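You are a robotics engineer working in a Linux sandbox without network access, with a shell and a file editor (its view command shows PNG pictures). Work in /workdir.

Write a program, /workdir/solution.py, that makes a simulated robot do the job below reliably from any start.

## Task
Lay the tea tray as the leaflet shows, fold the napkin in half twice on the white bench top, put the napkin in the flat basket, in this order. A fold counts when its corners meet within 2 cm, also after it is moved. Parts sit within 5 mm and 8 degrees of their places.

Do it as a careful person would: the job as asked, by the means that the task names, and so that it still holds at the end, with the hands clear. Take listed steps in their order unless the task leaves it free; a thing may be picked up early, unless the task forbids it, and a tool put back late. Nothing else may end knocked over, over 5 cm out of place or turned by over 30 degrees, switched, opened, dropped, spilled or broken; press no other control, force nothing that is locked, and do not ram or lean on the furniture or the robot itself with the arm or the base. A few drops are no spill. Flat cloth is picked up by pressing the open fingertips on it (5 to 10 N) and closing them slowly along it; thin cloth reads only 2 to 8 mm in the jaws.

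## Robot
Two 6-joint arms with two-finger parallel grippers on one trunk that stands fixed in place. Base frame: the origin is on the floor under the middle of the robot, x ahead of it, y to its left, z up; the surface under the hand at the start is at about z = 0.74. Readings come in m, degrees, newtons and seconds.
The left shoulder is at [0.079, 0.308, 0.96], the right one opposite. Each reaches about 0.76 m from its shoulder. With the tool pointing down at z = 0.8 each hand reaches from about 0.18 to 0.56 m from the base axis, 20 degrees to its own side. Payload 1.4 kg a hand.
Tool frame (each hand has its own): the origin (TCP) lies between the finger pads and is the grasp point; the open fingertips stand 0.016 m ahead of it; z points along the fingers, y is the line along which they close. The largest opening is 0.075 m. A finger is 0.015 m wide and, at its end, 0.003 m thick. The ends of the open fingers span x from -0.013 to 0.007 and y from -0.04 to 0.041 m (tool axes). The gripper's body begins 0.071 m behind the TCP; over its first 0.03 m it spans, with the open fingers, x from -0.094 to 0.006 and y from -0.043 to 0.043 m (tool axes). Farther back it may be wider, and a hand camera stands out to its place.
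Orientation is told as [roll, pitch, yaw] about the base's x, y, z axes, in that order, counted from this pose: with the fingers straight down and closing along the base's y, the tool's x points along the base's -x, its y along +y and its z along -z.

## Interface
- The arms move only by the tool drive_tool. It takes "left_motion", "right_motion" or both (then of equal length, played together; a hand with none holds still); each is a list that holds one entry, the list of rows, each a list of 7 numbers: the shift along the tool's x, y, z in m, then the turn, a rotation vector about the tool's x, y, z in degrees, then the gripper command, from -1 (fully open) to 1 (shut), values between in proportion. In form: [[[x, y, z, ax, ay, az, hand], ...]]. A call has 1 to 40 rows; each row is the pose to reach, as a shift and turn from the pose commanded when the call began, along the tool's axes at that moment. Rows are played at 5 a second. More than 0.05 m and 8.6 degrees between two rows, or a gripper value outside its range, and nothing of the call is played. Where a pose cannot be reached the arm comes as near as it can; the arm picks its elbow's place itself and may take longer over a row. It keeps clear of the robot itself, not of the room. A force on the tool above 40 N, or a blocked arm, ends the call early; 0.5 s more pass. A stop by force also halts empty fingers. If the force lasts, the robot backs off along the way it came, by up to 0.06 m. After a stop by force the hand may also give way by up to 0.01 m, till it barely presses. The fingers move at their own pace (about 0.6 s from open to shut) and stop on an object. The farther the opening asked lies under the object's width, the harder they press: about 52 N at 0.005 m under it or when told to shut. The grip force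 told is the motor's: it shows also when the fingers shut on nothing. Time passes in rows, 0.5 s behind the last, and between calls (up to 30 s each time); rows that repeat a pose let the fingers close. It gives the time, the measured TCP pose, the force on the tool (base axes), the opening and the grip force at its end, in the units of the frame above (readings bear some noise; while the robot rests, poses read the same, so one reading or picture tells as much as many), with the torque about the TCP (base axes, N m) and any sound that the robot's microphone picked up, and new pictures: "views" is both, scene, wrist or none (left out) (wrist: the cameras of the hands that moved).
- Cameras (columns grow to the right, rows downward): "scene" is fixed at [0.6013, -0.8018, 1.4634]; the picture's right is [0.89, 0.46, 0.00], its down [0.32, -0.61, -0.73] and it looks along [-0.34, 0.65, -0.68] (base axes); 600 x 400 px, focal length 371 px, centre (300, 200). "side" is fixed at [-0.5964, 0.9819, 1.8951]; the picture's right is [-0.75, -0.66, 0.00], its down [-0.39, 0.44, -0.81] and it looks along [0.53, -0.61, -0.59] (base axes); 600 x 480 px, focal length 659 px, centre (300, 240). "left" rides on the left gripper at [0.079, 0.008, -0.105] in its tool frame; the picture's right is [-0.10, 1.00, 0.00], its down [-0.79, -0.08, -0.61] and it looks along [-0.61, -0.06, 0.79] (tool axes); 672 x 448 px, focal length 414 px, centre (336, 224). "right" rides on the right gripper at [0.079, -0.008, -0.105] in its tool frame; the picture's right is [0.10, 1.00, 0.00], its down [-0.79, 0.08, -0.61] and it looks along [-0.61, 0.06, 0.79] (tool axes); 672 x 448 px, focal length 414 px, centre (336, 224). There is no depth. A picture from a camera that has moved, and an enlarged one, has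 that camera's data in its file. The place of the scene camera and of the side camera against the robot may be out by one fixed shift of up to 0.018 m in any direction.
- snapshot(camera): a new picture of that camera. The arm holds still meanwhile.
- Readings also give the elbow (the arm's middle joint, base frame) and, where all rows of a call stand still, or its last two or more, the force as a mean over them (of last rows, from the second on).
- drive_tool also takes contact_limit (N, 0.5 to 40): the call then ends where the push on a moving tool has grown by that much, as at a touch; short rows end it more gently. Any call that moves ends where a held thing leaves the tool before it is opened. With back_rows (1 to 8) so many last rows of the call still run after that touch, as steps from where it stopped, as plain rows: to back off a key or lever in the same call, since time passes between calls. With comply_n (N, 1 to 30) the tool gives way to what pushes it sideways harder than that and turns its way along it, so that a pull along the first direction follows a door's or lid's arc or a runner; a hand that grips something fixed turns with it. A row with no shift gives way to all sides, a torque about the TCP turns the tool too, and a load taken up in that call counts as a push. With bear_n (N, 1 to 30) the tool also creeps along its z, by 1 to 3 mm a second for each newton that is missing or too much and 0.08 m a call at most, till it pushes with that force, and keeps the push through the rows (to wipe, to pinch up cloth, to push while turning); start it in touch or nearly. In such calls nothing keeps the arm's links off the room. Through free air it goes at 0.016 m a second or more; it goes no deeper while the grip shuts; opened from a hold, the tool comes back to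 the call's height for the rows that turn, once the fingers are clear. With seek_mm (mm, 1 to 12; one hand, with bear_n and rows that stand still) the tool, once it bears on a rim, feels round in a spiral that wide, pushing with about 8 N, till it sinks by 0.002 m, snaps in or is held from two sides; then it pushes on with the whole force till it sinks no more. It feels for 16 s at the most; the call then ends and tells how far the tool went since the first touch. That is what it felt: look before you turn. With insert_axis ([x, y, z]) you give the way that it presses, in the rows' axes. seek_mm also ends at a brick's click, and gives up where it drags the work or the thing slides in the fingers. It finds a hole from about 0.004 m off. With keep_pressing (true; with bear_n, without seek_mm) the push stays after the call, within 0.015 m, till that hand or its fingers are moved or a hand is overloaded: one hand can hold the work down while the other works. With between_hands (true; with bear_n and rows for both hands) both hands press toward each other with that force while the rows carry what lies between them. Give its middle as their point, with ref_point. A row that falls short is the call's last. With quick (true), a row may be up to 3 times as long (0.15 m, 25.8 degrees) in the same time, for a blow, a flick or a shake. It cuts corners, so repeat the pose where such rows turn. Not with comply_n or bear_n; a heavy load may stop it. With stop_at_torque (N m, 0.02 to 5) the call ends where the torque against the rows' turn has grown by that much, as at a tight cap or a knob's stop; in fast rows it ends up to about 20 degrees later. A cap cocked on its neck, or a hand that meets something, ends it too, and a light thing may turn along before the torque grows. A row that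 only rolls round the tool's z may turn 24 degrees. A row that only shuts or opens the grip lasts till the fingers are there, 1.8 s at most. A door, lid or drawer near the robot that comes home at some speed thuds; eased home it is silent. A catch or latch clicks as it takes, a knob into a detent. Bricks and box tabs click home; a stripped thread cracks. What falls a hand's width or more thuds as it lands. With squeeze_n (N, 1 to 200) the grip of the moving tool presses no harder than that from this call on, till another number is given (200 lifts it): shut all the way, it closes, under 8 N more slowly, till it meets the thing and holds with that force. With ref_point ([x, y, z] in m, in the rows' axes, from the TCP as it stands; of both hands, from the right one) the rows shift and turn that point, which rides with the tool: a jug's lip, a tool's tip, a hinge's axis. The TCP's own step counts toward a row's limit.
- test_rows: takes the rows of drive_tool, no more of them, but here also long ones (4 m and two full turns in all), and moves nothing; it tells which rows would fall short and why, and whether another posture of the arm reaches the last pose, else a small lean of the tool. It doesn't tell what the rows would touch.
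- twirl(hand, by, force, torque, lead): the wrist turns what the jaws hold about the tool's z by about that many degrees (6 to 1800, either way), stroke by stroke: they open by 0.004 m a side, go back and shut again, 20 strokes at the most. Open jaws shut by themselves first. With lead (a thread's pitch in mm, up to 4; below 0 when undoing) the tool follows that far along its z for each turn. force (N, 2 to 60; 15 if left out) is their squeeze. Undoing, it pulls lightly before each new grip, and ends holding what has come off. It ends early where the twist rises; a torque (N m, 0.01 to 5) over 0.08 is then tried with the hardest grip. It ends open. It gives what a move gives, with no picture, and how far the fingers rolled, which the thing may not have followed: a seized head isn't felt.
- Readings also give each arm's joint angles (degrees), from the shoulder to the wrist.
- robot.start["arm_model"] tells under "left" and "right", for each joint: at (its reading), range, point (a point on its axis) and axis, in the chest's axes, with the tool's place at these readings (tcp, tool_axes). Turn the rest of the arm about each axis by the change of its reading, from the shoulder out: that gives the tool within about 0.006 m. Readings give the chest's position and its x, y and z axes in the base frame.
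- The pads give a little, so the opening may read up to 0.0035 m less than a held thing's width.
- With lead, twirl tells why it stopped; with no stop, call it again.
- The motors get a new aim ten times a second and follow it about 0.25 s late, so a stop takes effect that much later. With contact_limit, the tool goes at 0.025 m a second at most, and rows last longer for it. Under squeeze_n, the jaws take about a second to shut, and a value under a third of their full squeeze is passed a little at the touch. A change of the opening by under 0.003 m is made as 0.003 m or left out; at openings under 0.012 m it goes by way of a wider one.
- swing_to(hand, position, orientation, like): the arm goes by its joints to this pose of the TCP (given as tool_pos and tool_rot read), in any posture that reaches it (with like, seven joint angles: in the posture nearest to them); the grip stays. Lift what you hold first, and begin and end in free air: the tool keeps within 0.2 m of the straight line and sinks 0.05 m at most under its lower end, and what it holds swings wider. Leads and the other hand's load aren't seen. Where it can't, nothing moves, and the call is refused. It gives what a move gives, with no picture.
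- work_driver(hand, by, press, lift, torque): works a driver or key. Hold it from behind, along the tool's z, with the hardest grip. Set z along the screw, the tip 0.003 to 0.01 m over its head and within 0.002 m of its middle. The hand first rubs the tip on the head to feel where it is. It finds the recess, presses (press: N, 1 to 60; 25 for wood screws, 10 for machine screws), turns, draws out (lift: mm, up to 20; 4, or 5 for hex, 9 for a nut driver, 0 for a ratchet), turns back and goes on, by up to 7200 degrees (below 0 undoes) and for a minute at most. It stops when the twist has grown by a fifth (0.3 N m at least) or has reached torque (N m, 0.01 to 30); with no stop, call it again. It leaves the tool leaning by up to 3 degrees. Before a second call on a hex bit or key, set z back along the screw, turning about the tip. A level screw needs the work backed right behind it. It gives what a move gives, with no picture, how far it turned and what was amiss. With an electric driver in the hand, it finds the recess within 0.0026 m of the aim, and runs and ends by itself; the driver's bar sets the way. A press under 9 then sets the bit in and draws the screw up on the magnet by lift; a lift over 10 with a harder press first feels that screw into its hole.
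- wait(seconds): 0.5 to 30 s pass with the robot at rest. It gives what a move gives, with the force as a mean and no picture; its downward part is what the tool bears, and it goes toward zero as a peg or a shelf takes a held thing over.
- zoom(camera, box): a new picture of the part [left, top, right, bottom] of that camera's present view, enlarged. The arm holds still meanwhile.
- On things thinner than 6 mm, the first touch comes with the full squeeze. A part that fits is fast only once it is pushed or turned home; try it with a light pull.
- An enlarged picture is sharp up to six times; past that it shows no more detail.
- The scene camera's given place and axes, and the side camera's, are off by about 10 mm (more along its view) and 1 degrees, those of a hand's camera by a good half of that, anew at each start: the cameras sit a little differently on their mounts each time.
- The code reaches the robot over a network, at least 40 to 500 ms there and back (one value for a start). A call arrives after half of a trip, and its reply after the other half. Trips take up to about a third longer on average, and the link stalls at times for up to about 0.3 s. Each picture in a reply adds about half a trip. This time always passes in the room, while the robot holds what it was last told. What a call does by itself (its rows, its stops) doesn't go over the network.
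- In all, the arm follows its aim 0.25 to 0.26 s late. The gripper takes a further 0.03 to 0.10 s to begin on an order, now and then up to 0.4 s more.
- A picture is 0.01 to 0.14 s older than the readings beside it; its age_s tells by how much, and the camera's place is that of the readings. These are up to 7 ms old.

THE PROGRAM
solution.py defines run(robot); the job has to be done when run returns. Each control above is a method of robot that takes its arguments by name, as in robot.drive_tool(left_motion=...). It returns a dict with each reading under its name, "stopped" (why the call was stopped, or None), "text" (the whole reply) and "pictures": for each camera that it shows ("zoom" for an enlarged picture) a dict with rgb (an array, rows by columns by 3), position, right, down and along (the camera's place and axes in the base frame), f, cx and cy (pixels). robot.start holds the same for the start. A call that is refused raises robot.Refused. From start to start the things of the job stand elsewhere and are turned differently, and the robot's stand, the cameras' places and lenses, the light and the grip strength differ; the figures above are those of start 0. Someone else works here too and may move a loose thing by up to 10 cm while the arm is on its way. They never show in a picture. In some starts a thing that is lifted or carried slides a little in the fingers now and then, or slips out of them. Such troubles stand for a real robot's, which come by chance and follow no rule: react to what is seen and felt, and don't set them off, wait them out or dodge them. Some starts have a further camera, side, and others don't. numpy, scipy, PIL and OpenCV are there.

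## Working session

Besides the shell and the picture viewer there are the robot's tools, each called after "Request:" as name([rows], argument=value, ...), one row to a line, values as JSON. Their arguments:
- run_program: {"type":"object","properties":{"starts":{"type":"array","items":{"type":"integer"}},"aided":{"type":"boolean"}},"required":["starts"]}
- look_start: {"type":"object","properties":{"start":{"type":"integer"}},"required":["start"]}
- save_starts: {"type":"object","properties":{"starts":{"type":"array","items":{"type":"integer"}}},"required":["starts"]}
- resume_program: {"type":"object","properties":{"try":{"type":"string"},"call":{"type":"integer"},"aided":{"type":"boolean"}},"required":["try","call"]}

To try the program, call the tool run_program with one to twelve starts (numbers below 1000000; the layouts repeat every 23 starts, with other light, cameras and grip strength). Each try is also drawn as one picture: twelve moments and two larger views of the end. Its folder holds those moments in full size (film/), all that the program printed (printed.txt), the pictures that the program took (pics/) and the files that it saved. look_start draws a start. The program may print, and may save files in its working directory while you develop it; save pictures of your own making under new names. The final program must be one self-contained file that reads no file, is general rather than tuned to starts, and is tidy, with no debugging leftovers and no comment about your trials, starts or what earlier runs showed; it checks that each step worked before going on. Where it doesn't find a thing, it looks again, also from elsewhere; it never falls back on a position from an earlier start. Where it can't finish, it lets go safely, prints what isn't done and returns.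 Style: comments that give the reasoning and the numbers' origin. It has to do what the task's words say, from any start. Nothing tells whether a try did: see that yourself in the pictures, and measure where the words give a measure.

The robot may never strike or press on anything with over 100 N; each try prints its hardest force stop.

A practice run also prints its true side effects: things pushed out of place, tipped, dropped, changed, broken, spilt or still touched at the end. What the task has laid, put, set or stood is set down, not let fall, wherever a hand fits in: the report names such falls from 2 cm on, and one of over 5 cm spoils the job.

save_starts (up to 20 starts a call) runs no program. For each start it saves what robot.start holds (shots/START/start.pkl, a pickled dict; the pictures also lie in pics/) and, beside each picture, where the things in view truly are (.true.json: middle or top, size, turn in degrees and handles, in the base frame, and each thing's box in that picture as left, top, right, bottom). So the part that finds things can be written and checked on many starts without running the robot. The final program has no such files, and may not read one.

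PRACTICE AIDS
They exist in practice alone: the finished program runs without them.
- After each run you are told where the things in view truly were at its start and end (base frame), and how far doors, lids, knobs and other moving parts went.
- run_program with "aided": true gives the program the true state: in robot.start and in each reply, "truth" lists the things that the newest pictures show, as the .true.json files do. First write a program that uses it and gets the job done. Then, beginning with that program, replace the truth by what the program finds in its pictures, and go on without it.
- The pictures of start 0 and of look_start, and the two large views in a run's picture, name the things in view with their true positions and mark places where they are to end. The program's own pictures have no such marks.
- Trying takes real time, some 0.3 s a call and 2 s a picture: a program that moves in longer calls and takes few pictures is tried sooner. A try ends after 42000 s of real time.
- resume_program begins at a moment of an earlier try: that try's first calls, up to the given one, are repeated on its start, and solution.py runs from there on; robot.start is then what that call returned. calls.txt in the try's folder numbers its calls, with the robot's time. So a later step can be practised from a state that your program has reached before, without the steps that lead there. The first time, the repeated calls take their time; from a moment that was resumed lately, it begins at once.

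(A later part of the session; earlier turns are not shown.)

```bash
cd /workdir && cat src/85_folds.py
```

```text
# ---------------------------------------------------------------- folding the napkin
#
# The napkin is 304 mm square and limp. A flap that is turned over springs back and drags its layers apart,
# so both folds are draped: the cloth is lifted till it hangs and is then laid down in the wanted shape.
# The tables give fingertip places in mm in a Sheet, and way, lean, tilt and spin in degrees.

def free_space(room, sheet, us, vs):
    """The least distance of a rectangle of the bench from everything that stands on it."""
    points = sheet.at(*np.moveaxis(grid_over(*np.transpose([us, vs]), 10).reshape(-1, 2, 1), 1, 0))
    gaps = [(abs(thing.local(points)[:, :2]) - half).max(axis=1) for thing, half in ((room.tray, TRAY_HALF), (room.basket, BASKET_HALF))]
    gaps += [np.linalg.norm((points - part.place)[:, :2], axis=1) - part.kind.shape.radius for part in room.parts]
    return np.min(gaps + [room.leaflet.distance(points)])


def best_sheet(ys, price, planners):
    """The sheet that is cheapest with its price and its plans, each made by planner(sheet, limit).

    Every second place and turn is tried first, and then those round the best, or all if none will do.
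    """
    xs, ways = np.arange(0.26, 0.43, 0.02), rad(np.arange(0, 41, 8))
    best, best_index, least = None, None, np.inf
    for index in sorted(map(np.array, product(*(range(len(values)) for values in (xs, ys, ways)))), key=lambda index: (index % 2 == 0).any()):
        if best and (index % 2 == 0).any() and abs(index - best_index).max() > 1:
            continue
        sheet = Sheet(np.array([xs[index[0]], ys[index[1]], BENCH]), ways[index[2]])
        cost = price(sheet)
        for planner in planners:
            cost += planner(sheet, least - cost).cost if cost < least else 0
        if cost < least:
            best, best_index, least = sheet, index, cost
    if not best:
        raise Trouble('there is no room on the bench to fold the napkin in')
    trace('SHEET', best.origin, round(np.degrees(best.way)), round(least, 1))
    return best


# First fold: both hands pinch the centre line, so that the halves hang down equally, and draw it toward the
# robot till the napkin lies behind it as a strip. Rows: v from the strip's crease, z, lean.
# The hems, 140 mm below the pinch, first graze the bench and so come to trail; a slack lay would tuck them under.
FIRST_LAY = [(223, 175, 0), (223, 145, 0), (213, 127, 0), (148, 120, 0), (108, 95, 15), (73, 60, 35), (40, 28, 38), (18, 6, 38)]
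# With 55 mm between the fingertips the ridge is high enough to be held.
RIDGE_GAP = 0.055


def first_stations(arm, line, half, strip, tilt, spin):
    def station(sheet, u, v, z, lean, leans, *more):
        return Station(sheet.pinch(arm, u - arm.sign * half, v, z, 0, lean, -tilt * np.sign(spin), spin), ((), leans, (), ()), *more)
    in_air = (12, -12, 24, -24, 34)
    return ([station(line, 0, 0, 0, -0.3, (), RIDGE_GAP, lambda pinch: raised([pinch], 0.05)), station(line, 0, 0, 175, 0, in_air)]
            + [station(strip, 152, v, z, lean, in_air if z > 90 else (-12,)) for v, z, lean in FIRST_LAY[:-1]]
            + [station(strip, 152, *FIRST_LAY[-1], (-12,), 0.016, lambda pinch: [pinch.backed(0.05)])])


def plan_first_fold(planner, line, half, strip, limit=np.inf):
    """Each hand keeps one tilt throughout, since a change would twist the crease; it has its camera outside if it can."""
    hands, extra = [], 0.0
    for arm in planner.gauges:
        best, least, price = None, limit - extra, 0.0
        for tilt, side in sorted(product((0, 8, 16, 24, 32), (1, -1)), key=lambda style: style[0] - 10 * style[1]):
            stations, cost = first_stations(arm, line, half, strip, tilt, 90 * side * arm.sign), tilt / 8 + 1 - side
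            total = cost + planner.arrange([[station] for station in stations], least - cost).cost
            if total < least:
                best, least, price = stations, total, cost
        if not best:
            return NO_PLAN
        hands, extra = hands + [best], extra + price
    plan = planner.arrange(list(zip(*hands)), limit - extra)
    return plan._replace(cost=plan.cost + extra)


def strip_spot(planner, line, half):
    """Where the strip is best laid: in easy reach for both folds."""
    return best_sheet(line.origin[1] + np.arange(-0.06, 0.22, 0.02),
                      lambda sheet: strain(free_space(planner.room, sheet, (0, 305), (0, 235)), 0.035, 0.008),
                      [partial(plan_near_pick, planner), partial(plan_first_fold, planner, line, half)])


def first_fold(room, attempt):
    """Fold the flat napkin to a strip with its crease toward the robot."""
    cloth, square, planner = room.cloth, room.cloth.squared(0.0), Planner(room)
    left, right = cloth.middle_of_side(-square.u), cloth.middle_of_side(square.u)
    # The pinches sit 30 mm inside the side hems, and a new attempt tries 4 mm farther in; much more, and the ends flare.
    line, half = Sheet((left + right) / 2, heading(right - left) + np.pi / 2).moved(-5, 0), apart(left, right) * 500 - 30 - 4 * attempt
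    probe('flat', line, half)
    strip = strip_spot(planner, line, half)
    stages = plan_first_fold(planner, line, half, strip).stages
    for arm in room.body.arms:
        room.park(arm)
    pinch_up(room, stages[0], RIDGE_GAP)
    probe('pinched', line)
    move(room, [raised(stages[0], 0.012)], 0.004)
    move(room, stages[1:4], 0.014)
    move(room, stages[3:4], rows=6)
    check_cloth(stages[3])
    room.napkin = strip.moved(152, 74)
    move(room, stages[4:-1])
    move(room, stages[-1:], 0.008)
    probe('laid', strip)
    let_go(room, stages[-1])


# Second fold, taking up: the right hand grips the crease at the strip's left end and lifts it, turning so
# that the end of the strip stands on edge like a fin. The left hand can then grip the fin's free corner,
# both its layers, by their faces.
CREASE_GAP, FIN_GAP = 0.04, 0.064
FIN_LIFT = [(28, 20, 45, 10, 35, -8, -65), (50, 43, 80, 25, 45, -5, -35), (68, 58, 96, 45, 45, 0, 0)]
# Where the fin's free corner hangs, and where the corner is to be in the left hand (tool axes, from the fingertips).
FIN_CORNER, BITE = (6, 157, 32), np.array([-0.031, 0.0, -0.012])
# Each hand's row while the strip hangs from both: v, z over the table's, way, lean, tilt, spin; and its leeway.
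HANGING = {'left': ((122, 0, -90, 25, 0, -100), ((), (-10, 10, 20, 30), (12, 24), (-15,))),
           'right': ((18, -8, 5, 55, 0, 0), ((15, -15), (-10, 10), (), ()))}
HANG_HEIGHT = 305


def hanging(room, sheet, u, z, twist=0):
    """Stations that hold the strip's end level. `twist` turns the right hand toward the way that the strip is drawn."""
    stations = []
    for arm in room.body.arms:
        (v, higher, way, lean, tilt, spin), leeway = HANGING[arm.side]
        stations.append(Station(sheet.pinch(arm, u, v, z + higher, way, lean, tilt, spin + twist * (arm.sign < 0)), leeway))
    return stations


def fin_company(pinch):
    """The two pinches from which the left hand looks at the corner, and the one from which it goes in."""
    return [pinch.backed(0.085).shifted(side * pinch.axes[:, 1]) for side in (-0.03, 0.03)] + [pinch.backed(0.04)]


def plan_pick(planner, strip, limit=np.inf):
    left, right = planner.gauges
    crease = Station(strip.pinch(right, 19, 14, 1, 0, 20, -10, -90), ((10, -10, -20), (8, -6), (), ()), CREASE_GAP, partial(crease_company, CREASE_GAP))
    lifts = [Station(strip.pinch(right, *row), ((-15,), (10,), (), ())) for row in FIN_LIFT]
    corner = strip.pinch(left, *FIN_CORNER, -90, 35, 0, -130)
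    grip = Station(corner.shifted(-corner.axes @ BITE), ((20,), (10, -10), (), ()), FIN_GAP, fin_company)
    rise = [Station(strip.pinch(left, 37, 128, 72, -90, 30, 0, -120), ((), (10, 20), (12, 24), ())),
            Station(strip.pinch(right, 45, 25, 110, 25, 50, 0, 0), ((-15,), (-10,), (), ()))]
    return planner.arrange([[crease], [lifts[0]], [lifts[1]], [grip, lifts[2]], rise,
                            hanging(planner.room, strip, 40, 200), hanging(planner.room, strip, 20, HANG_HEIGHT)], limit)


def plan_near_pick(planner, strip, limit):
    """The cloth may come to lie 15 mm nearer to the trunk than it was meant to."""
    return plan_pick(planner, strip.moved(0, -15), limit)


def take_corner(room, strip, grip, fin):
    """Grip the fin's free corner with the left hand, which first looks at it from two sides."""
    views, looks = [], fin_company(grip)[:2]
    hover(room, looks[0], FIN_GAP)
    for look in looks:
        move(room, [[look]])
        room.body.settle([grip.arm], 0.002, 1)
        views.append(room.body.look(grip.arm))
    expected = strip.at(*FIN_CORNER)
    corner = raised_corner(room, views, expected, expected - fin.tips)
    corner = probe('corner', strip, corner, 2)
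    if np.linalg.norm(corner - expected) > 0.045:
        raise Trouble('the end of the strip has not come up')
    grip = grip.shifted(corner - grip.tips - grip.axes @ BITE)
    move(room, [[grip.backed(0.04)], [grip]], 0.008)
    room.body.settle([grip.arm], 0.0015, 2)
    change_jaws(room, [grip], 0.012)
    shut(room, [grip])
    try:
        check_cloth([grip], 0.0014)
    except Trouble:
        change_jaws(room, [grip], FIN_GAP)
        move(room, [[grip.backed(0.085)]], 0.008)
        raise


def take_end(room, strip, attempt):
    """Take the strip by its left end with both hands and lift it till it hangs free."""
    left, right = room.body.arms
    stages = plan_pick(Planner(room), strip).stages
    if not stages:
        raise Trouble('the hands do not reach the end of the strip')
    room.park(left)
    take_crease(room, deeper(stages[0][0], attempt), CREASE_GAP, run_up=attempt % 2)
    grip, fin = stages[3]
    move(room, stages[1:3] + [[fin]])
    room.body.settle([right], 0.002, 2)
    probe('fin', strip)
    try:
        take_corner(room, strip, grip, fin)
    except Trouble:
        # The end goes back the way it came, so that the strip lies flat for another attempt.
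        room.park(left)
        move(room, [stages[2], stages[1], raised(stages[0], 0.006)], 0.008)
        let_go(room, [right.pinch])
        raise
    move(room, stages[4:], 0.014)
    check_cloth(stages[-1])
    probe('hang', strip)


# Second fold, laying: rows (u, z, twist) in a Sheet that has the strip's free end at u = 0. The end grazes the
# bench, is dragged a little so that it lies straight, and half of the strip is paid out behind it.
SECOND_LAY = [(-60, HANG_HEIGHT, 0), (-50, 280, 12), (-25, 262, 24), (43, 240, 40), (97, 198, 40), (130, 162, 36), (146, 144, 32)]
# Then the held end goes back over the laid half, the jaws turning to lie flat: the left hand's row, the right one's.
FOLD_BACK = [((114, 122, 130, -86, 32, 0, -97), (114, 17, 127, 0, 55, 0, 0)),
             ((72, 122, 92, -82, 42, 0, -94), (76, 17, 93, 0, 52, 0, -38)),
             ((40, 122, 51, -77, 50, 0, -91), (45, 17, 56, 0, 48, 0, -68)),
             ((19, 122, 20, -75, 55, 0, -90), (24, 17, 28, 0, 45, 0, -85))]
BACK_LEEWAY = ((15, -15), (10, -10), (12, 24), ()), ((15,), (-10, -20), (), (20,))
LOWER_CORNER = (0, 138)


def plan_lay(planner, spot, limit=np.inf):
    stages = [hanging(planner.room, spot, *row) for row in SECOND_LAY]
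    stages += [[Station(spot.pinch(arm, *row), leeway) for arm, row, leeway in zip(planner.gauges, rows, BACK_LEEWAY)]
               for rows in FOLD_BACK]
    stages[-1][0] = stages[-1][0]._replace(gap=0.016, company=lambda pinch: [pinch.shifted(-0.012 * UP), pinch.backed(0.05)])
    stages[-1][1] = stages[-1][1]._replace(gap=0.02, company=lambda pinch: [pinch.shifted(-0.035 * spot.v)])
    return planner.arrange(stages, limit)


def lay_spot(room):
    """Where the second fold is best made: in easy reach, and so that the packet can be drawn into the basket."""
    planner = Planner(room)
    return best_sheet(room.basket.place[1] + np.arange(0.22, 0.46, 0.02),
                      lambda sheet: strain(free_space(room, sheet, (-50, 185), (-15, 170)), 0.035, 0.008) + detour(room, sheet),
                      [partial(plan, planner) for plan in (plan_stow, plan_near_pick, plan_lay)])


def second_fold(room, attempt):
    """Fold the strip to a packet that has its crease on the right, toward the basket."""
    left, right = room.body.arms
    was_moved(room, room.basket)
    strip, spot = room.cloth.near_left(room.napkin.way), lay_spot(room)
    probe('strip', strip)
    stages = plan_lay(Planner(room), spot).stages
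    take_end(room, strip, attempt)
    room.napkin = spot.moved(76, 64)
    move(room, stages[:1], 0.012)
    move(room, stages[:1], rows=5)
    probe('over', spot)
    move(room, stages[1:4])
    probe('drawn', spot)
    move(room, stages[4:7])
    probe('apex', spot)
    # Halfway back the left hand's camera sees the lower corner, and the rest of the way is aimed at that.
    move(room, stages[7:9], 0.01)
    lower = expected = spot.at(*LOWER_CORNER)
    for _ in range(3):
        lower, sure = flat_corner(room, room.body.look(left), lower, spot.v - spot.u)
        if sure:
            break
        move(room, [[pinch.shifted(lower - expected) for pinch in stages[8]]], 0.008)
    # The corner that shows is that of the outer of two layers; the aim is halfway between theirs.
    lower = lower + 0.0035 * spot.u
    lower = probe('lower', spot, lower, 0)
    lower = lower - 0.003 * spot.v
    move(room, [[pinch.shifted(lower - expected) for pinch in stage] for stage in stages[8:] + stages[-1:]], 0.008)
    probe('down', spot)
    change_jaws(room, [right.pinch.opened(0.016)], 0.02)
    move(room, [[right.pinch.shifted(0.006 * UP - 0.035 * spot.v)]], 0.008)
    last = left.pinch._replace(tips=at_height(lower - left.pinch.axes @ BITE, BENCH + 0.009))
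    move(room, [[last]] * 2, 0.006)
    probe('low', spot)
    let_go(room, [last])
    move(room, [raised([left.pinch], 0.03)])


# ---------------------------------------------------------------- into the basket
#
# Hung from one pinch the packet would fall open. So it is drawn along the bench by its crease, which keeps
# the layers trailing in line, and over the basket's rim.

# The grip is near the closed corner, where it drags no layer over another: mm in from the crease and from the near side.
PACKET_GAP, BITE_DEPTH, BITE_ALONG = 0.064, 15, 40
# Held off its middle, the packet trails square to the basket when it is drawn this many degrees aslant.
SLANT = 26
# Rows (v, z, lean) in the lane.
INTO_BASKET = [(199, 50, 40), (144, 52, 40), (64, 48, 35), (14, 36, 28), (0, 10, 25)]


def basket_sheet(room):
    """The frame in the basket's middle whose v leads out over its left side."""
    return Sheet(room.basket.place, np.pi / 2 + wrapped(4 * room.basket.yaw) / 4)


def lane(room):
    """The frame where the pinch is to end for the packet to lie in the basket's middle; v leads back along its way."""
    square = basket_sheet(room)
    return Sheet(square.at(BITE_ALONG - 83, BITE_DEPTH - 79), square.way - rad(SLANT))


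def detour(room, packet):
    """What it costs that the packet has too short a run to swing into the lane."""
    aside, run, _ = lane(room).local(packet.at(152 - BITE_DEPTH, BITE_ALONG))
    return max(0, abs(aside) - 0.6 * (run - INTO_BASKET[0][0])) / 20


def plan_stow(planner, packet, limit=np.inf, crease=152):
    right, way_in, leeway = planner.room.body.right, lane(planner.room), ((), (-10, 10), (10, 20, -10, -20), ())
    grip = packet.pinch(right, crease - BITE_DEPTH, BITE_ALONG, 1, 90, 35, 0, 90)
    stations = [Station(grip, ((), (), (10, -10, -20), ()), PACKET_GAP, partial(crease_company, PACKET_GAP)),
                Station(packet.pinch(right, crease - BITE_DEPTH + 8, BITE_ALONG, 22, 90, 35, 0, 90), leeway)]
    stations += [Station(way_in.pinch(right, 0, v, z, SLANT, lean, 0, 90), leeway) for v, z, lean in INTO_BASKET]
    return planner.arrange([[station] for station in stations], limit)


def stow(room, attempt):
    """Draw the packet into the basket."""
    was_moved(room, room.basket)
    packet = room.cloth.near_left(room.napkin.way)
    crease = packet.local(room.cloth.hem(packet.at(100, BITE_ALONG), packet.u))[0]
    probe('packet', packet, crease)
    stages = plan_stow(Planner(room), packet, crease=crease).stages
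    if not stages:
        raise Trouble('the right hand does not reach the crease of the napkin')
    room.park(room.body.left)
    take_crease(room, deeper(stages[0][0], attempt), PACKET_GAP, run_up=True)
    probe('gripped', packet)
    move(room, stages[1:2], 0.008)
    move(room, stages[2:3], 0.01)
    check_cloth(stages[2])
    room.napkin = Sheet(room.basket.place, basket_sheet(room).way - np.pi / 2)
    probe('entry', basket_sheet(room))
    move(room, stages[3:-1])
    move(room, stages[-1:], 0.008)
    probe('in', basket_sheet(room))
    let_go(room, stages[-1], 0.04)
```

```bash
cd /workdir && cat src/35_calibrate.py src/30_view.py
```

```text
# ---------------------------------------------------------------- calibration

# The edge of a finger as its own camera sees it (tool frame, y from the finger's inner face):
# up the far side, across the tip, down the near side.
FINGER_EDGE = np.array([[-0.0478, 0.0020, -0.0332], [-0.0179, 0.0001, 0.0012], [-0.0054, 0.0002, 0.0155],
                        [0.0049, 0.0001, 0.0154], [0.0057, 0.0027, 0.0161], [0.0069, 0.0069, -0.0132],
                        [0.0083, 0.0212, -0.0509]])
FINGER_SHADOW = np.vstack([FINGER_EDGE, [[0.009, 0.026, -0.066], [-0.02, 0.026, -0.075], [-0.06, 0.002, -0.06]]])

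# The tray's rings in its own frame (x, y, radius of the 6 mm wide band's middle), from the
# leaflet's view from above: teapot, tin, three cups.
RINGS = np.array([[-0.045, 0.035, 0.0376], [0.075, 0.050, 0.0271],
                  [-0.075, -0.058, 0.0246], [0.0, -0.058, 0.0246], [0.075, -0.058, 0.0246]])
RING_LEVEL = BENCH + 0.012
TRAY_FLOOR, TRAY_RIM = BENCH + 0.008, BENCH + 0.016
TRAY_HALF = np.array([0.12, 0.10])
BASKET_HALF, BASKET_FLOOR, BASKET_RIM = 0.0955, BENCH + 0.004, BENCH + 0.028
SEARCH_STEP = 0.004

Sighting = namedtuple('Sighting', 'view landmark seen weights')


def finger_pixels(view, mount, mount_axes, shape=FINGER_EDGE):
    both = np.array([shape * [1, side, 1] + [0, side * view.gap / 2, 0] for side in (1, -1)])
    local = (both - mount) @ mount_axes
    return view.centre + view.f * local[..., :2] / local[..., 2:]


def find_mount(arm, views):
    """Set the camera's true place on the gripper from the dark fingers' outline in its pictures.

    The views must have the same opening. Each pixel's brightest value among them is used,
    so that the fingers stand out wherever some picture has a light ground behind them.
    """
    bright = np.max([view.rgb.astype(np.float32).mean(axis=2) for view in views], axis=0)
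    counts = [8, 4, 3, 2, 6, 12]
    piece = np.repeat(np.arange(6), counts)
    share = np.concatenate([0.05 + 0.9 * (np.arange(n) + 0.5) / n for n in counts])[:, None]
    mount, mount_axes = np.array(MOUNTS[arm.side][0]), turn(MOUNTS[arm.side][1])

    def outline(change):
        corners = finger_pixels(views[0], mount + change[:3], turn(change[3:]) @ mount_axes)
        way = corners[:, piece + 1] - corners[:, piece]
        normals = unit(way)[..., ::-1] * [[[1, -1]], [[-1, 1]]]
        return (corners[:, piece] + way * share).reshape(-1, 2), normals.reshape(-1, 2)

    def contrast(change):
        pixels, normals = outline(change)
        outer, inner = sample(bright, np.array([pixels + 6 * normals, pixels - 6 * normals])) + 8
        return np.clip(np.log(outer / inner), -0.3, 0.7).mean()

    sideways = np.arange(-0.016, 0.017, 0.002)
    change = max((np.r_[mount_axes @ [x, y, z], 0, 0, 0] for x in sideways for y in sideways
                  for z in np.arange(-0.016, 0.017, 0.004)), key=contrast)
    for reach in (9, 6, 4, 3):
        pixels, normals = outline(change)
        steps, places = across(pixels, normals, reach)
        values = sample(bright, places)
        at, rise = peak_of((values[:, 3:] - values[:, :-3]) / values.max(axis=1, keepdims=True))
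        edges = pixels + normals * (steps[0] + 0.5 * at + 0.75)[:, None]
        good = (rise > 0.12) & (values[:, :3].mean(axis=1) < 0.7 * values[:, -3:].mean(axis=1)) & (pixels[:, 1] < 360)

        def misfit(x):
            p, n = outline(x)
            return np.r_[((edges - p) * n).sum(axis=1)[good] / 0.4, x[:3] / 0.005, x[3:] / 0.007]
        fit = least_squares(misfit, change, loss='soft_l1', x_scale=0.001)
        change = fit.x
    if (abs(fit.fun[:-6]) < 2).sum() < 40:
        raise Trouble(f'the {arm.side} fingers are not clear in their camera')
    arm.mount, arm.mount_axes = mount + change[:3], turn(change[3:]) @ mount_axes


class Landmark:
    """A rigid thing lying on the bench, by which a camera can tell where it is."""
    level = BENCH

    def __init__(self, x, y, yaw):
        self.place, self.yaw = np.array([x, y, self.level]), yaw
        self.axes = about_z(yaw)

    def local(self, points):
        return (points - self.place) @ self.axes

    def sight(self, view, leeway=np.repeat([0.03, 0.08], 3)):
        """The camera's pose in this thing's frame, and the weights of its six errors."""
        seen = view.moved(self.local(view.place), self.axes.T @ view.axes)
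        change = self.rough_change(seen, leeway)
        for reach in self.reaches:
            seen = seen.changed(change)
            misses = self.measure(seen, reach)
            fit = least_squares(lambda x: np.r_[misses(seen.changed(x)), x / leeway], np.zeros(6),
                                loss='soft_l1', x_scale=0.01)
            change = fit.x
        if np.median(abs(fit.fun[:-6])) > 0.8:
            raise Trouble('the landmark does not fit')
        # The joints' play (0.6 mm, 0.15 degrees) comes on top of what the picture leaves open.
        spread = np.linalg.inv(fit.jac.T @ fit.jac) + np.diag(np.repeat([0.0006, 0.0026], 3) ** 2)
        return Sighting(view, self, seen.changed(change), np.linalg.inv(np.linalg.cholesky(spread)))

    @classmethod
    def best_match(cls, grid, yaws, scales, score_for):
        """The highest of score_for(places of a kernel in the thing's frame) over the grid, and the thing there."""
        around = grid_over([-0.16, -0.16], [0.161, 0.161], SEARCH_STEP)
        best = (-1.0, None)
        for yaw in rad(yaws):
            for scale in scales:
                score = sum(cv2.filter2D(image, -1, (part / part.sum()).astype(np.float32), borderType=0)
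                            for image, part in score_for(around @ about_z(yaw)[:2, :2] / scale))
                at = np.unravel_index(score.argmax(), score.shape)
                if score[at] > best[0]:
                    best = (float(score[at]), cls(*grid[at], yaw))
        return best


def goldness(view):
    red, green, blue = np.moveaxis(view.colour, -1, 0)
    return np.maximum(0, np.minimum(green - blue, 2.2 * (green - 0.55 * red)))


def off_rings(points):
    """Signed distance of tray-frame points from the nearest ring's middle line."""
    misses = np.linalg.norm(points[..., None, :2] - RINGS[:, :2], axis=-1) - RINGS[:, 2]
    return np.take_along_axis(misses, abs(misses).argmin(axis=-1)[..., None], -1)[..., 0]


class Tray(Landmark):
    level, reaches = RING_LEVEL, (0.009, 0.007, 0.007)

    def ring(self, index):
        """The spot on the tray's floor in the middle of a ring."""
        return at_height(self.place + self.axes @ [*RINGS[index, :2], 0], TRAY_FLOOR)

    @classmethod
    def search(cls, view, yaws=range(0, 360, 5)):
        """Best match of gold rings on a dark ground in this view: (score up to 1, tray)."""
        grid = grid_over([0.0, -0.4], [0.8, 0.9], SEARCH_STEP)
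        gold = ramp(goldness(view), 0.08, 0.2)
        dark = ramp(view.colour.max(axis=2), 0.75, 0.5) * (1 - gold)
        gold, dark = (view.from_above(image, grid, RING_LEVEL) for image in (gold, dark))
        gold_nearby = cv2.GaussianBlur(cv2.dilate(gold, np.ones((2, 2))), (0, 0), 0.8)

        def score_for(local):
            miss = abs(off_rings(local))
            return ((0.65 * gold_nearby, miss < 0.003),
                    (0.35 * dark - 0.8 * gold, (miss > 0.010) & (abs(local) < TRAY_HALF - 0.006).all(axis=-1)))
        return cls.best_match(grid, yaws, (0.93, 1.0, 1.07), score_for)

    @staticmethod
    def rough_change(seen, leeway):
        gold = np.argwhere((goldness(seen) > 0.14) & (seen.clear > 0))[:, ::-1] + 0.5
        gold = gold[abs(off_rings(seen.on_level(gold, 0))) < 0.016]
        if len(gold) < 150:
            raise Trouble('no rings in view')
        gold = gold[::len(gold) // 600 + 1]
        return least_squares(lambda x: np.r_[off_rings(seen.changed(x).on_level(gold, 0)) / 0.003, x / leeway],
                             np.zeros(6), loss='cauchy', x_scale=0.01).x

    @staticmethod
    def measure(seen, reach):
        """Find the rings' middle lines; gives the function that tells a camera pose's misfit to them."""
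        angles = np.arange(48) * np.pi / 24
        rings = np.repeat(RINGS, 48, axis=0)
        outward = np.tile(np.c_[np.cos(angles), np.sin(angles), 0 * angles], (5, 1))
        middles = rings * [1, 1, 0] + outward * rings[:, 2:]
        steps = np.arange(-reach, reach + 1e-6, 0.0003)
        pixels = seen.pixels(middles[:, None] + outward[:, None] * steps[:, None])
        shown = seen.shows(pixels)
        gold = sample(goldness(seen), pixels) * shown
        top = gold.max(axis=1, keepdims=True) + 1e-6
        band = ramp(gold / top, 0.35, 0.65)
        width, middle = band.sum(axis=1) * 0.0003, (band * steps).sum(axis=1) / (band.sum(axis=1) + 1e-6)
        ends = (sample(seen.colour.max(axis=2), pixels) * shown)[:, [0, -1]].max(axis=1)
        whole = (shown | (abs(steps - middle[:, None]) > width[:, None] / 2 + 0.0006)).all(axis=1)
        good = whole & (top[:, 0] > 0.1) & (band[:, [0, -1]].max(axis=1) == 0) & (width > 0.004) & (width < 0.009) & (ends < 0.8)
        if good.sum() < 12:
            raise Trouble('too little of the rings in view')
        found, rings = seen.pixels(middles + outward * middle[:, None])[good], rings[good]
        return lambda view: (np.linalg.norm((view.on_level(found, 0) - rings)[:, :2], axis=1) - rings[:, 2]) / 0.0005


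class Basket(Landmark):
    reaches = (22, 10, 5, 3)

    @classmethod
    def search(cls, view, yaws=range(-45, 45, 5)):
        """Best match of a tan square in this view: (score up to 1, basket)."""
        grid = grid_over([0.0, -0.9], [0.8, 0.5], SEARCH_STEP)
        tan = view.from_above(ramp(goldness(view) / view.colour.max(axis=2), 0.12, 0.22), grid, BENCH + 0.016)

        def score_for(local):
            out = abs(local).max(axis=-1) - BASKET_HALF
            return (tan, out < 0), (-0.7 * tan, (out > 0.008) & (out < 0.024))
        return cls.best_match(grid, yaws, (1.05,), score_for)

    @staticmethod
    def rough_change(seen, leeway):
        return np.zeros(6)

    @staticmethod
    def measure(seen, reach):
        """Find the outline of the overhanging rim; seen from outside, that is its lower edge, 4 mm down."""
        outward = np.repeat([flat(angle) for angle in np.arange(4) * np.pi / 2], 30, axis=0)
        way = cross(UP, outward)
        points = outward * BASKET_HALF + way * np.tile(np.linspace(-0.08, 0.08, 30), 4)[:, None]
        points[:, 2] = BASKET_RIM - BENCH - 0.004 * (outward @ seen.place > BASKET_HALF)
        pixels, normals = seen.edge(points, way, outward)
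        steps, places = across(pixels, normals, reach + 2)
        tan = sample(goldness(seen), places)
        beyond = np.maximum.accumulate(tan[:, ::-1], axis=1)[:, ::-1]
        at, drop = peak_of(np.where(beyond[:, 4:] < 0.6 * tan[:, :-4].max(axis=1, keepdims=True),
                                    tan[:, :-4] - tan[:, 4:], 0))
        good = (drop > 0.05) & seen.shows(places).all(axis=1)
        if (good.reshape(4, -1).sum(axis=1) >= 8).sum() < 3:
            raise Trouble('too little of the basket in view')
        found = pixels + normals * (steps[0] + 0.5 * at + 1)[:, None]
        return lambda view: ((view.pixels(points) - found) * normals).sum(axis=1)[good] / 0.7


def fit_arm(arm, sightings, loose):
    """Set an arm's offsets, and the places of the `loose` landmarks, from sightings; gives each one's misfit.

    Only the wrist may be far off. The first arm also fixes the common frame, by leaving
    its hand, in the middle of its workspace, where the readings put it.
    """
    usual = np.array([0.0, 0.3, 1.6, 1.2, np.pi / 2, 0.0])
    usual_place = arm.chain(usual)[0]
    before = [np.r_[thing.place[:2], thing.yaw] for thing in loose]

    def misfit(x):
        arm.offset, arm.shift = x[:6], x[6:9]
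        for thing, was, change in zip(loose, before, x[9:].reshape(-1, 3)):
            thing.__init__(*(was + change))
        errors = []
        for view, thing, seen, weights in sightings:
            view.recalibrate()
            errors.append(weights @ np.r_[thing.local(view.place) - seen.place,
                                          turn_of(thing.axes.T @ view.axes @ seen.axes.T)])
        return np.r_[np.concatenate(errors), x[:6] / rad([0.3, 0.3, 0.3, 6, 6, 6]),
                     (arm.pose(usual)[0] - usual_place) / 0.01, x[9:] / 0.3]
    fit = least_squares(misfit, np.r_[arm.offset, arm.shift, np.zeros(3 * len(loose))],
                        x_scale=0.01, loss='soft_l1', f_scale=2)
    return np.sqrt((misfit(fit.x)[:6 * len(sightings)].reshape(-1, 6) ** 2).mean(axis=1))


# ---------------------------------------------------------------- pictures

class View:
    """A hand camera's picture; its pose follows the arm's calibration."""

    def __init__(self, picture, arm):
        self.rgb = np.asarray(picture['rgb'])[..., :3]
        self.f, self.centre = picture['f'], np.array([picture['cx'], picture['cy']])
        self.size = np.array(self.rgb.shape[1::-1])
        self.place = np.array(picture['position'], float)
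        self.axes = squared_up(np.array([picture['right'], picture['down'], picture['along']]).T)
        self.arm, self.tints = arm, {}
        tool = self.axes @ turn(MOUNTS[arm.side][1]).T
        self.q, self.gap = arm.joints_read_at(self.place - tool @ MOUNTS[arm.side][0], tool), arm.gap
        self.recalibrate()

    def recalibrate(self):
        place, axes = self.arm.pose(self.q)
        self.place, self.axes = place + axes @ self.arm.mount, axes @ self.arm.mount_axes

    def moved(self, place, axes):
        """The same picture, taken for one from another camera pose."""
        other = copy(self)
        other.place, other.axes, other.colour = place, axes, self.colour
        return other

    def without(self, parts, margin=6):
        """The same picture with these parts, and so many pixels round them, counted as hidden."""
        other = self.moved(self.place, self.axes)
        other.clear = self.clear.copy()
        for part in parts:
            other.clear[cv2.dilate(part.mask(self), np.ones((2 * margin + 1,) * 2)) > 0] = 0
        return other

    def changed(self, change):
        return self.moved(self.place + change[:3], turn(change[3:]) @ self.axes)

    def pixels(self, points):
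        local = (np.asarray(points) - self.place) @ self.axes
        return self.centre + self.f * local[..., :2] / np.maximum(local[..., 2:], 1e-3)

    def edge(self, points, ways, outward):
        """Pixels of points on edges that run along `ways`, and the edges' outward normals in the picture."""
        pixels = self.pixels(points)
        normals = unit(self.pixels(points + 1e-4 * ways) - pixels + 1e-12)[:, ::-1] * [1, -1]
        return pixels, normals * np.sign(((self.pixels(points + 1e-4 * outward) - pixels) * normals).sum(axis=1))[:, None]

    def rays(self, pixels):
        local = (np.asarray(pixels, float) - self.centre) / self.f
        return np.concatenate([local, np.ones_like(local[..., :1])], axis=-1) @ self.axes.T

    def on_level(self, pixels, z):
        rays = self.rays(pixels)
        return self.place + rays * (z - self.place[2]) / np.minimum(rays[..., 2:], -1e-3)

    def inside(self, pixels, margin=2):
        return ((pixels > margin) & (pixels < self.size - margin)).all(axis=-1)

    @cached_property
    def clear(self):
        """1 where the picture shows the room, 0 where the camera's own gripper is in the way."""
        mask = np.ones(self.rgb.shape[:2], np.uint8)
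        outlines = finger_pixels(self, self.arm.mount, self.arm.mount_axes, FINGER_SHADOW)
        for outline in outlines:
            cv2.fillPoly(mask, [np.round(outline).astype(np.int32)], 0)
        mask[int(outlines[:, 0, 1].min()) - 45:] = 0
        return cv2.erode(mask, np.ones((5, 5), np.uint8)).astype(np.float32)

    def shows(self, pixels, margin=2):
        return self.inside(pixels, margin) & (sample(self.clear, pixels) > 0.99)

    @cached_property
    def colour(self):
        """The picture with its cast and exposure taken out: the white bench is about (1, 1, 1)."""
        rgb = self.rgb.astype(np.float32) + 2
        pixels = grid_over([2, 2], self.size, 4)
        spots = self.on_level(pixels, BENCH)
        on_bench = (spots[..., 0] > 0.2) & (spots[..., 0] < 0.85) & (abs(spots[..., 1]) < 0.75) & self.shows(pixels)
        some = sample(rgb, pixels)[on_bench]
        grey = some[(some.min(axis=1) > 0.8 * some.max(axis=1)) & (some[:, 1] > 0.45 * self.arm.white[1])]
        if len(grey) > 500:
            self.arm.white = np.median(grey[grey[:, 1] >= np.percentile(grey[:, 1], 50)], axis=0)
        return rgb / self.arm.white

    def from_above(self, image, grid, z):
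        """An image of this view, redrawn on a grid of places (..., 2) at height z; 0 where unseen."""
        pixels = self.pixels(np.concatenate([grid, np.full(grid.shape[:-1] + (1,), z)], axis=-1))
        return sample(image * self.clear, pixels) * self.inside(pixels)


def grid_over(low, high, step):
    return np.stack(np.meshgrid(np.arange(low[0], high[0], step), np.arange(low[1], high[1], step),
                                indexing='ij'), axis=-1)


def ramp(values, zero, one):
    return np.clip((values - zero) / (one - zero), 0, 1).astype(np.float32)


def sample(image, pixels):
    """Image values at sub-pixel places; the last axis is the colour, if there is one."""
    where = np.asarray(pixels, np.float32).reshape(-1, pixels.shape[-2], 2) - 0.5
    values = cv2.remap(image, where, None, cv2.INTER_LINEAR, borderMode=cv2.BORDER_REPLICATE)
    return values.reshape(pixels.shape[:-1] + image.shape[2:])


def peak_of(curves):
    """Sub-sample place and height of each row's highest point."""
    rows = np.arange(len(curves))
    best = curves[:, 1:-1].argmax(axis=1) + 1
    a, b, c = curves[rows, best - 1], curves[rows, best], curves[rows, best + 1]
    return best + np.clip(0.5 * (a - c) / np.minimum(a - 2 * b + c, -1e-9), -0.5, 0.5), b


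def across(pixels, normals, reach):
    """Half-pixel steps along the normals, and the places that they lead to."""
    steps = np.arange(-reach, reach + 0.25, 0.5)
    return steps, pixels[:, None] + normals[:, None] * steps[:, None]
```

```bash
cd /workdir && ls runs | grep 042; for d in runs/042_*; do echo == $d; grep -E "calibrate|LANDMARK|unmoved" $d/trace.txt | head -20; done; cat exp/probe.py exp/full.py mk.sh rp.py
```

```text
042_start207
042_start208
042_start209
042_start210
042_start211
042_start212
042_start213
042_start214
042_start218
042_start225
042_start228
042_start229
== runs/042_start207
25 calibrate left 7 0 [1.,0.9,1.2,0.8,1.,1.1,1.]
54 calibrate right 7 3 [1.1,0.4,2.,0.6,1.5,0.7,2.1,0.8,2.,2.5]
57 LANDMARK Tray [3.1,-0.5,0.8] -0.2
325 unmoved 312 [6.,6.,7.]
326 unmoved 399 [1.414,2.,2.]
352 LANDMARK Basket [0.1,-1.8,5.7] -0.1
354 unmoved 229 [3.162,6.,6.708]
397 LANDMARK Basket [0.1,-1.7,2.7] -0.1
399 unmoved 458 [2.236,4.123,8.544]
== runs/042_start208
25 calibrate left 7 0 [1.3,1.1,1.2,1.1,1.2,1.1,1.6]
54 calibrate right 7 3 [1.3,0.6,1.9,1.3,2.1,1.2,1.6,3.7,3.6,3.2]
54 calibrate right 7 3 [1.1,0.6,1.5,1.2,1.6,0.9,1.4,4.2,3.7]
54 calibrate right 7 3 [1.,0.8,1.3,1.,1.1,0.7,1.1,4.2]
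54 calibrate right 7 3 [1.,1.1,1.1,1.,0.8,0.9,1.]
57 LANDMARK Tray [3.1,0.4,1.] -0.1
== runs/042_start209
25 calibrate left 7 0 [1.,0.8,1.,0.5,0.8,1.3,0.9]
54 calibrate right 7 3 [0.7,1.8,1.,1.2,1.2,1.1,0.9,0.7,0.9,1.2]
57 LANDMARK Tray [2.,-0.1,0.1] -0.1
414 unmoved 410 [2.,3.,5.]
415 unmoved 404 [14.,14.318,15.]
445 LANDMARK Basket [0.9,-1.2,-0.5] -0.2
447 unmoved 247 [4.,8.306,9.]
493 LANDMARK Basket [1.1,-1.5,-3.1] -0.1
495 unmoved 438 [2.,5.,7.886]
== runs/042_start210
25 calibrate left 7 0 [1.,1.1,1.5,0.8,0.8,1.3,1.5]
54 calibrate right 7 3 [1.2,0.5,2.4,0.5,0.5,2.,1.1,1.7,2.4]
57 LANDMARK Tray [3.1,-0.4,0.9] -0.1
388 unmoved 371 [6.,7.,8.]
389 unmoved 470 [1.,1.,3.]
413 LANDMARK Basket [1.5,-1.7,4.6] -0.1
415 unmoved 247 [4.,6.,6.708]
459 LANDMARK Basket [1.7,-1.2,0.2] -0.1
461 unmoved 381 [1.414,3.,5.385]
== runs/042_start211
25 calibrate left 7 0 [1.1,1.1,1.6,1.1,1.1,1.4,1.8]
54 calibrate right 7 3 [1.3,1.,2.4,0.6,1.3,2.3,2.2,2.4,2.8]
57 LANDMARK Tray [3.3,-0.9,1.2] -0.2
342 unmoved 400 [8.773,9.,11.]
343 unmoved 399 [3.,5.059,7.]
367 LANDMARK Basket [-0.9,-3.,5.5] -0.2
369 unmoved 236 [8.944,9.22,10.]
413 LANDMARK Basket [-0.4,-3.2,0.9] -0.1
415 unmoved 305 [2.828,3.921,5.831]
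== runs/042_start212
25 calibrate left 7 0 [1.3,1.1,1.5,0.9,1.1,1.6,1.6]
54 calibrate right 7 3 [0.8,0.5,1.5,1.,1.3,0.8,3.7,2.3,2.2,2.1]
54 calibrate right 7 3 [1.,0.7,1.7,0.9,1.5,0.9,1.9,1.8,1.8]
57 LANDMARK Tray [2.7,-0.3,1.1] -0.2
370 unmoved 383 [7.,7.,8.]
371 unmoved 461 [1.,2.,4.]
395 LANDMARK Basket [1.1,-1.7,3.2] 0.1
397 unmoved 230 [6.083,7.,7.085]
440 LANDMARK Basket [1.5,-1.3,-2.] 0.0
442 unmoved 368 [2.236,3.606,6.708]
== runs/042_start213
25 calibrate left 7 0 [0.8,1.1,1.3,0.7,1.1,1.8,1.1]
54 calibrate right 7 3 [0.9,0.7,1.4,0.9,1.3,0.9,1.2,1.3,1.,0.9]
57 LANDMARK Tray [1.1,0.7,0.5] -0.1
146 LANDMARK Tray [1.1,1.7,1.] 0.2
202 LANDMARK Tray [1.1,1.4,0.9] -0.1
258 LANDMARK Tray [1.6,1.1,0.6] -0.1
314 LANDMARK Tray [1.1,1.2,0.5] -0.1
370 LANDMARK Tray [1.3,1.1,0.7] -0.1
== runs/042_start214
25 calibrate left 7 0 [1.,1.,1.3,0.9,0.7,1.2,1.5]
54 calibrate right 7 3 [1.,0.7,2.2,1.5,0.9,1.9,1.5,2.7,3.2]
54 calibrate right 7 3 [0.7,0.5,1.9,1.3,0.8,1.7,1.7,3.1]
54 calibrate right 7 3 [0.6,0.6,1.6,1.,0.8,1.4,2.2]
57 LANDMARK Tray [3.,-1.6,0.4] -0.2
== runs/042_start218
25 calibrate left 7 0 [1.,1.2,1.1,0.8,1.1,1.8,1.2]
54 calibrate right 7 3 [0.4,0.8,0.8,1.1,1.6,1.5,1.7,1.6]
57 LANDMARK Tray [1.6,0.9,0.4] -0.2
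== runs/042_start225
37 calibrate left 7 0 [1.1,1.8,1.7,0.8,1.4,1.5,1.7]
66 calibrate right 7 3 [1.1,1.3,1.4,0.7,1.4,0.6,1.2,1.2,1.5,2.3]
69 LANDMARK Tray [1.9,-0.3,0.2] -0.1
110 LANDMARK Tray [2.8,-0.6,1.1] -0.1
212 LANDMARK Tray [2.4,-0.7,0.5] -0.2
429 unmoved 389 [6.,7.,7.]
430 unmoved 456 [1.,2.,3.]
457 LANDMARK Basket [-0.4,-2.8,3.7] -0.1
469 LANDMARK Basket [-0.6,-2.8,3.9] -0.1
479 LANDMARK Basket [-0.7,-1.9,3.4] -0.1
491 LANDMARK Basket [-0.4,-2.8,3.7] -0.1
== runs/042_start228
25 calibrate left 7 0 [1.2,0.9,1.2,0.6,0.9,1.1,1.1]
54 calibrate right 7 3 [0.8,0.8,1.,0.9,1.,0.6,0.9,1.,1.3,1.7]
57 LANDMARK Tray [1.9,-0.1,0.5] -0.1
== runs/042_start229
25 calibrate left 7 0 [1.4,1.2,1.7,1.2,1.1,1.4,1.7]
54 calibrate right 7 3 [1.3,0.5,2.3,0.4,1.9,0.9,2.,1.2,2.4,3.2]
54 calibrate right 7 3 [1.,0.5,2.,0.5,1.7,0.9,1.8,1.4,2.8]
57 LANDMARK Tray [3.7,-0.8,1.4] -0.2
ROOM=[None]; ORDER=[2,1,0,3]
SHOTS={'fin':(40,90,40),'apex':(90,70,60),'low':(75,70,20),'gripped':(100,70,10),'entry':(0,200,10),'in':(0,0,20)}
def fmt(L): return [str(l.round().astype(int).tolist()).replace(' ','') for l in np.atleast_2d(L)]
def picture(tag,at,arm=None):
    robot=LOG[0]; robot.tag=tag
    if arm: robot.snapshot(camera=arm.side)
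    else: shot(robot,at,55)
    robot.tag=''
def probe(label,sheet,value=None,idx=None):
    robot=LOG[0]; C=nap(robot); gaps=['%.1f'%(a.gap*1e3) for a in ROOM[0].body.arms]
    if label in SHOTS and PICS[0]: picture(label,sheet.at(*SHOTS[label]))
    if C is None: trace(label,'no truth',*gaps); return value
    C=C[ORDER]; L=sheet.local(C)
    if idx is not None:
        true=C[idx:idx+2].mean(0); miss=value-true
        if idx==0: miss[2]=0
        trace(label,*fmt(L),'seen',*fmt(sheet.local(value)),'off %d'%(np.linalg.norm(miss)*1e3)); return value if np.linalg.norm(miss)<TRUST[0] else (true if idx else at_height(true,BENCH))
    if label in('down','low','packet','gripped','entry','in','done','basket'):
        trace(label,*fmt(L-L.mean(0)),'at',*fmt(L.mean(0)),'MAX %d'%(cdist(C,C).max()*1e3),*gaps,'' if value is None else round(value))
    else: trace(label,*fmt(L),*gaps,'' if value is None else round(value))
PICS=[True]; TRUST=[.012]
def guarded(body):
    def run(robot):
        robot,room,n=setup(robot); ROOM[0]=room
        try: body(robot,room,n)
        except Trouble as e:
            import traceback; trace('GAVE UP',e,[f.name+str(f.lineno) for f in traceback.extract_tb(e.__traceback__)])
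        except Exception:
            import traceback; trace(traceback.format_exc()); print('CRASH')
        finally: save_room(robot,room)
    return run
def devs(name,plan):
    trace('PLAN',name,round(plan.cost,1))

import os,traceback
_run,_Room,_lay,_survey,_fold,_away=run,Room,lay_tray,survey,fold_napkin,put_napkin_away
class Room(_Room):
    def __init__(s,b): _Room.__init__(s,b); ROOM[0]=s
def _timed(name,f):
    def g(room):
        LOG[0].tag=name; trace('=====',name,'clock',round(LOG[0].last['clock']),'real',round(time.time()-T0)); f(room)
    return g
survey,lay_tray,fold_napkin,put_napkin_away=[_timed(n,f) for n,f in(('survey',_survey),('tray',_lay),('fold',_fold),('away',_away))]
_print=print
def print(*a,**k):
    _print(*a,**k)
    if 'file' not in k:
        e=sys.exc_info()[1]; trace('PRINT',*a,[f.name+str(f.lineno) for f in traceback.extract_tb(e.__traceback__)] if e else '')
def run(robot):
    global T0
    T0=time.time(); robot=LOG[0]=Logged(robot); TRUST[0]=1e9; PICS[0]=False
    try: _run(robot); probe('basket',basket_sheet(ROOM[0])) if ROOM[0].basket else 0
    except Exception: trace(traceback.format_exc()); _print('CRASH')
    finally: trace('===== end','clock',round(robot.last['clock']),'real',round(time.time()-T0)); save_room(robot,ROOM[0])
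#!/bin/sh
cd /workdir; cat src/*.py exp/devlog.py exp/cals.py exp/nap.py "$@" > solution.py
# rebuild a situation from a log
from dev_util import *
import lib; from lib import *
from sv import trueparts
lib.trace=lambda *a: None
KINDS={k.name:k for k in(TEAPOT,TIN,CUP,LID,STRAINER)}
def situation(L,n):
    e=[e for e in L['log'] if e['r'].get('pictures') and e['n']<=n][-1]
    B=Body(type('R',(),{'start':L['start']})); room=Room(B); room.unknown=0
    for a in B.arms:
        a.offset,a.shift,a.mount,a.mount_axes=L['cal'][a.side]; a.read(e['last']); a.goal=a.q
    room.tray,room.basket=Tray(*L['marks'][0]),Basket(*L['marks'][1]); arm=getattr(B,e['args']['camera'])
    if 'state' in e:
        room.parts=[Part(KINDS[k],p,r) for k,p,r in e['state']['parts']]
        for a,s,w in zip(B.arms,e['state']['shift'],e['state']['white']): a.shift,a.white=s,w
        return room,View(pic(e),arm),e
    early=[x for x in L['log'] if x['r'].get('pictures') and x['args']['camera']==arm.side and x['n']<e['n']]
    for x in early[:2]+early[-3:]: View(pic(x),arm).colour
    view=View(pic(e),arm)
    for p in trueparts(e['r'].get('truth') or e['last'].get('truth',[])): room.parts.append(p)
    return room,view,e
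```

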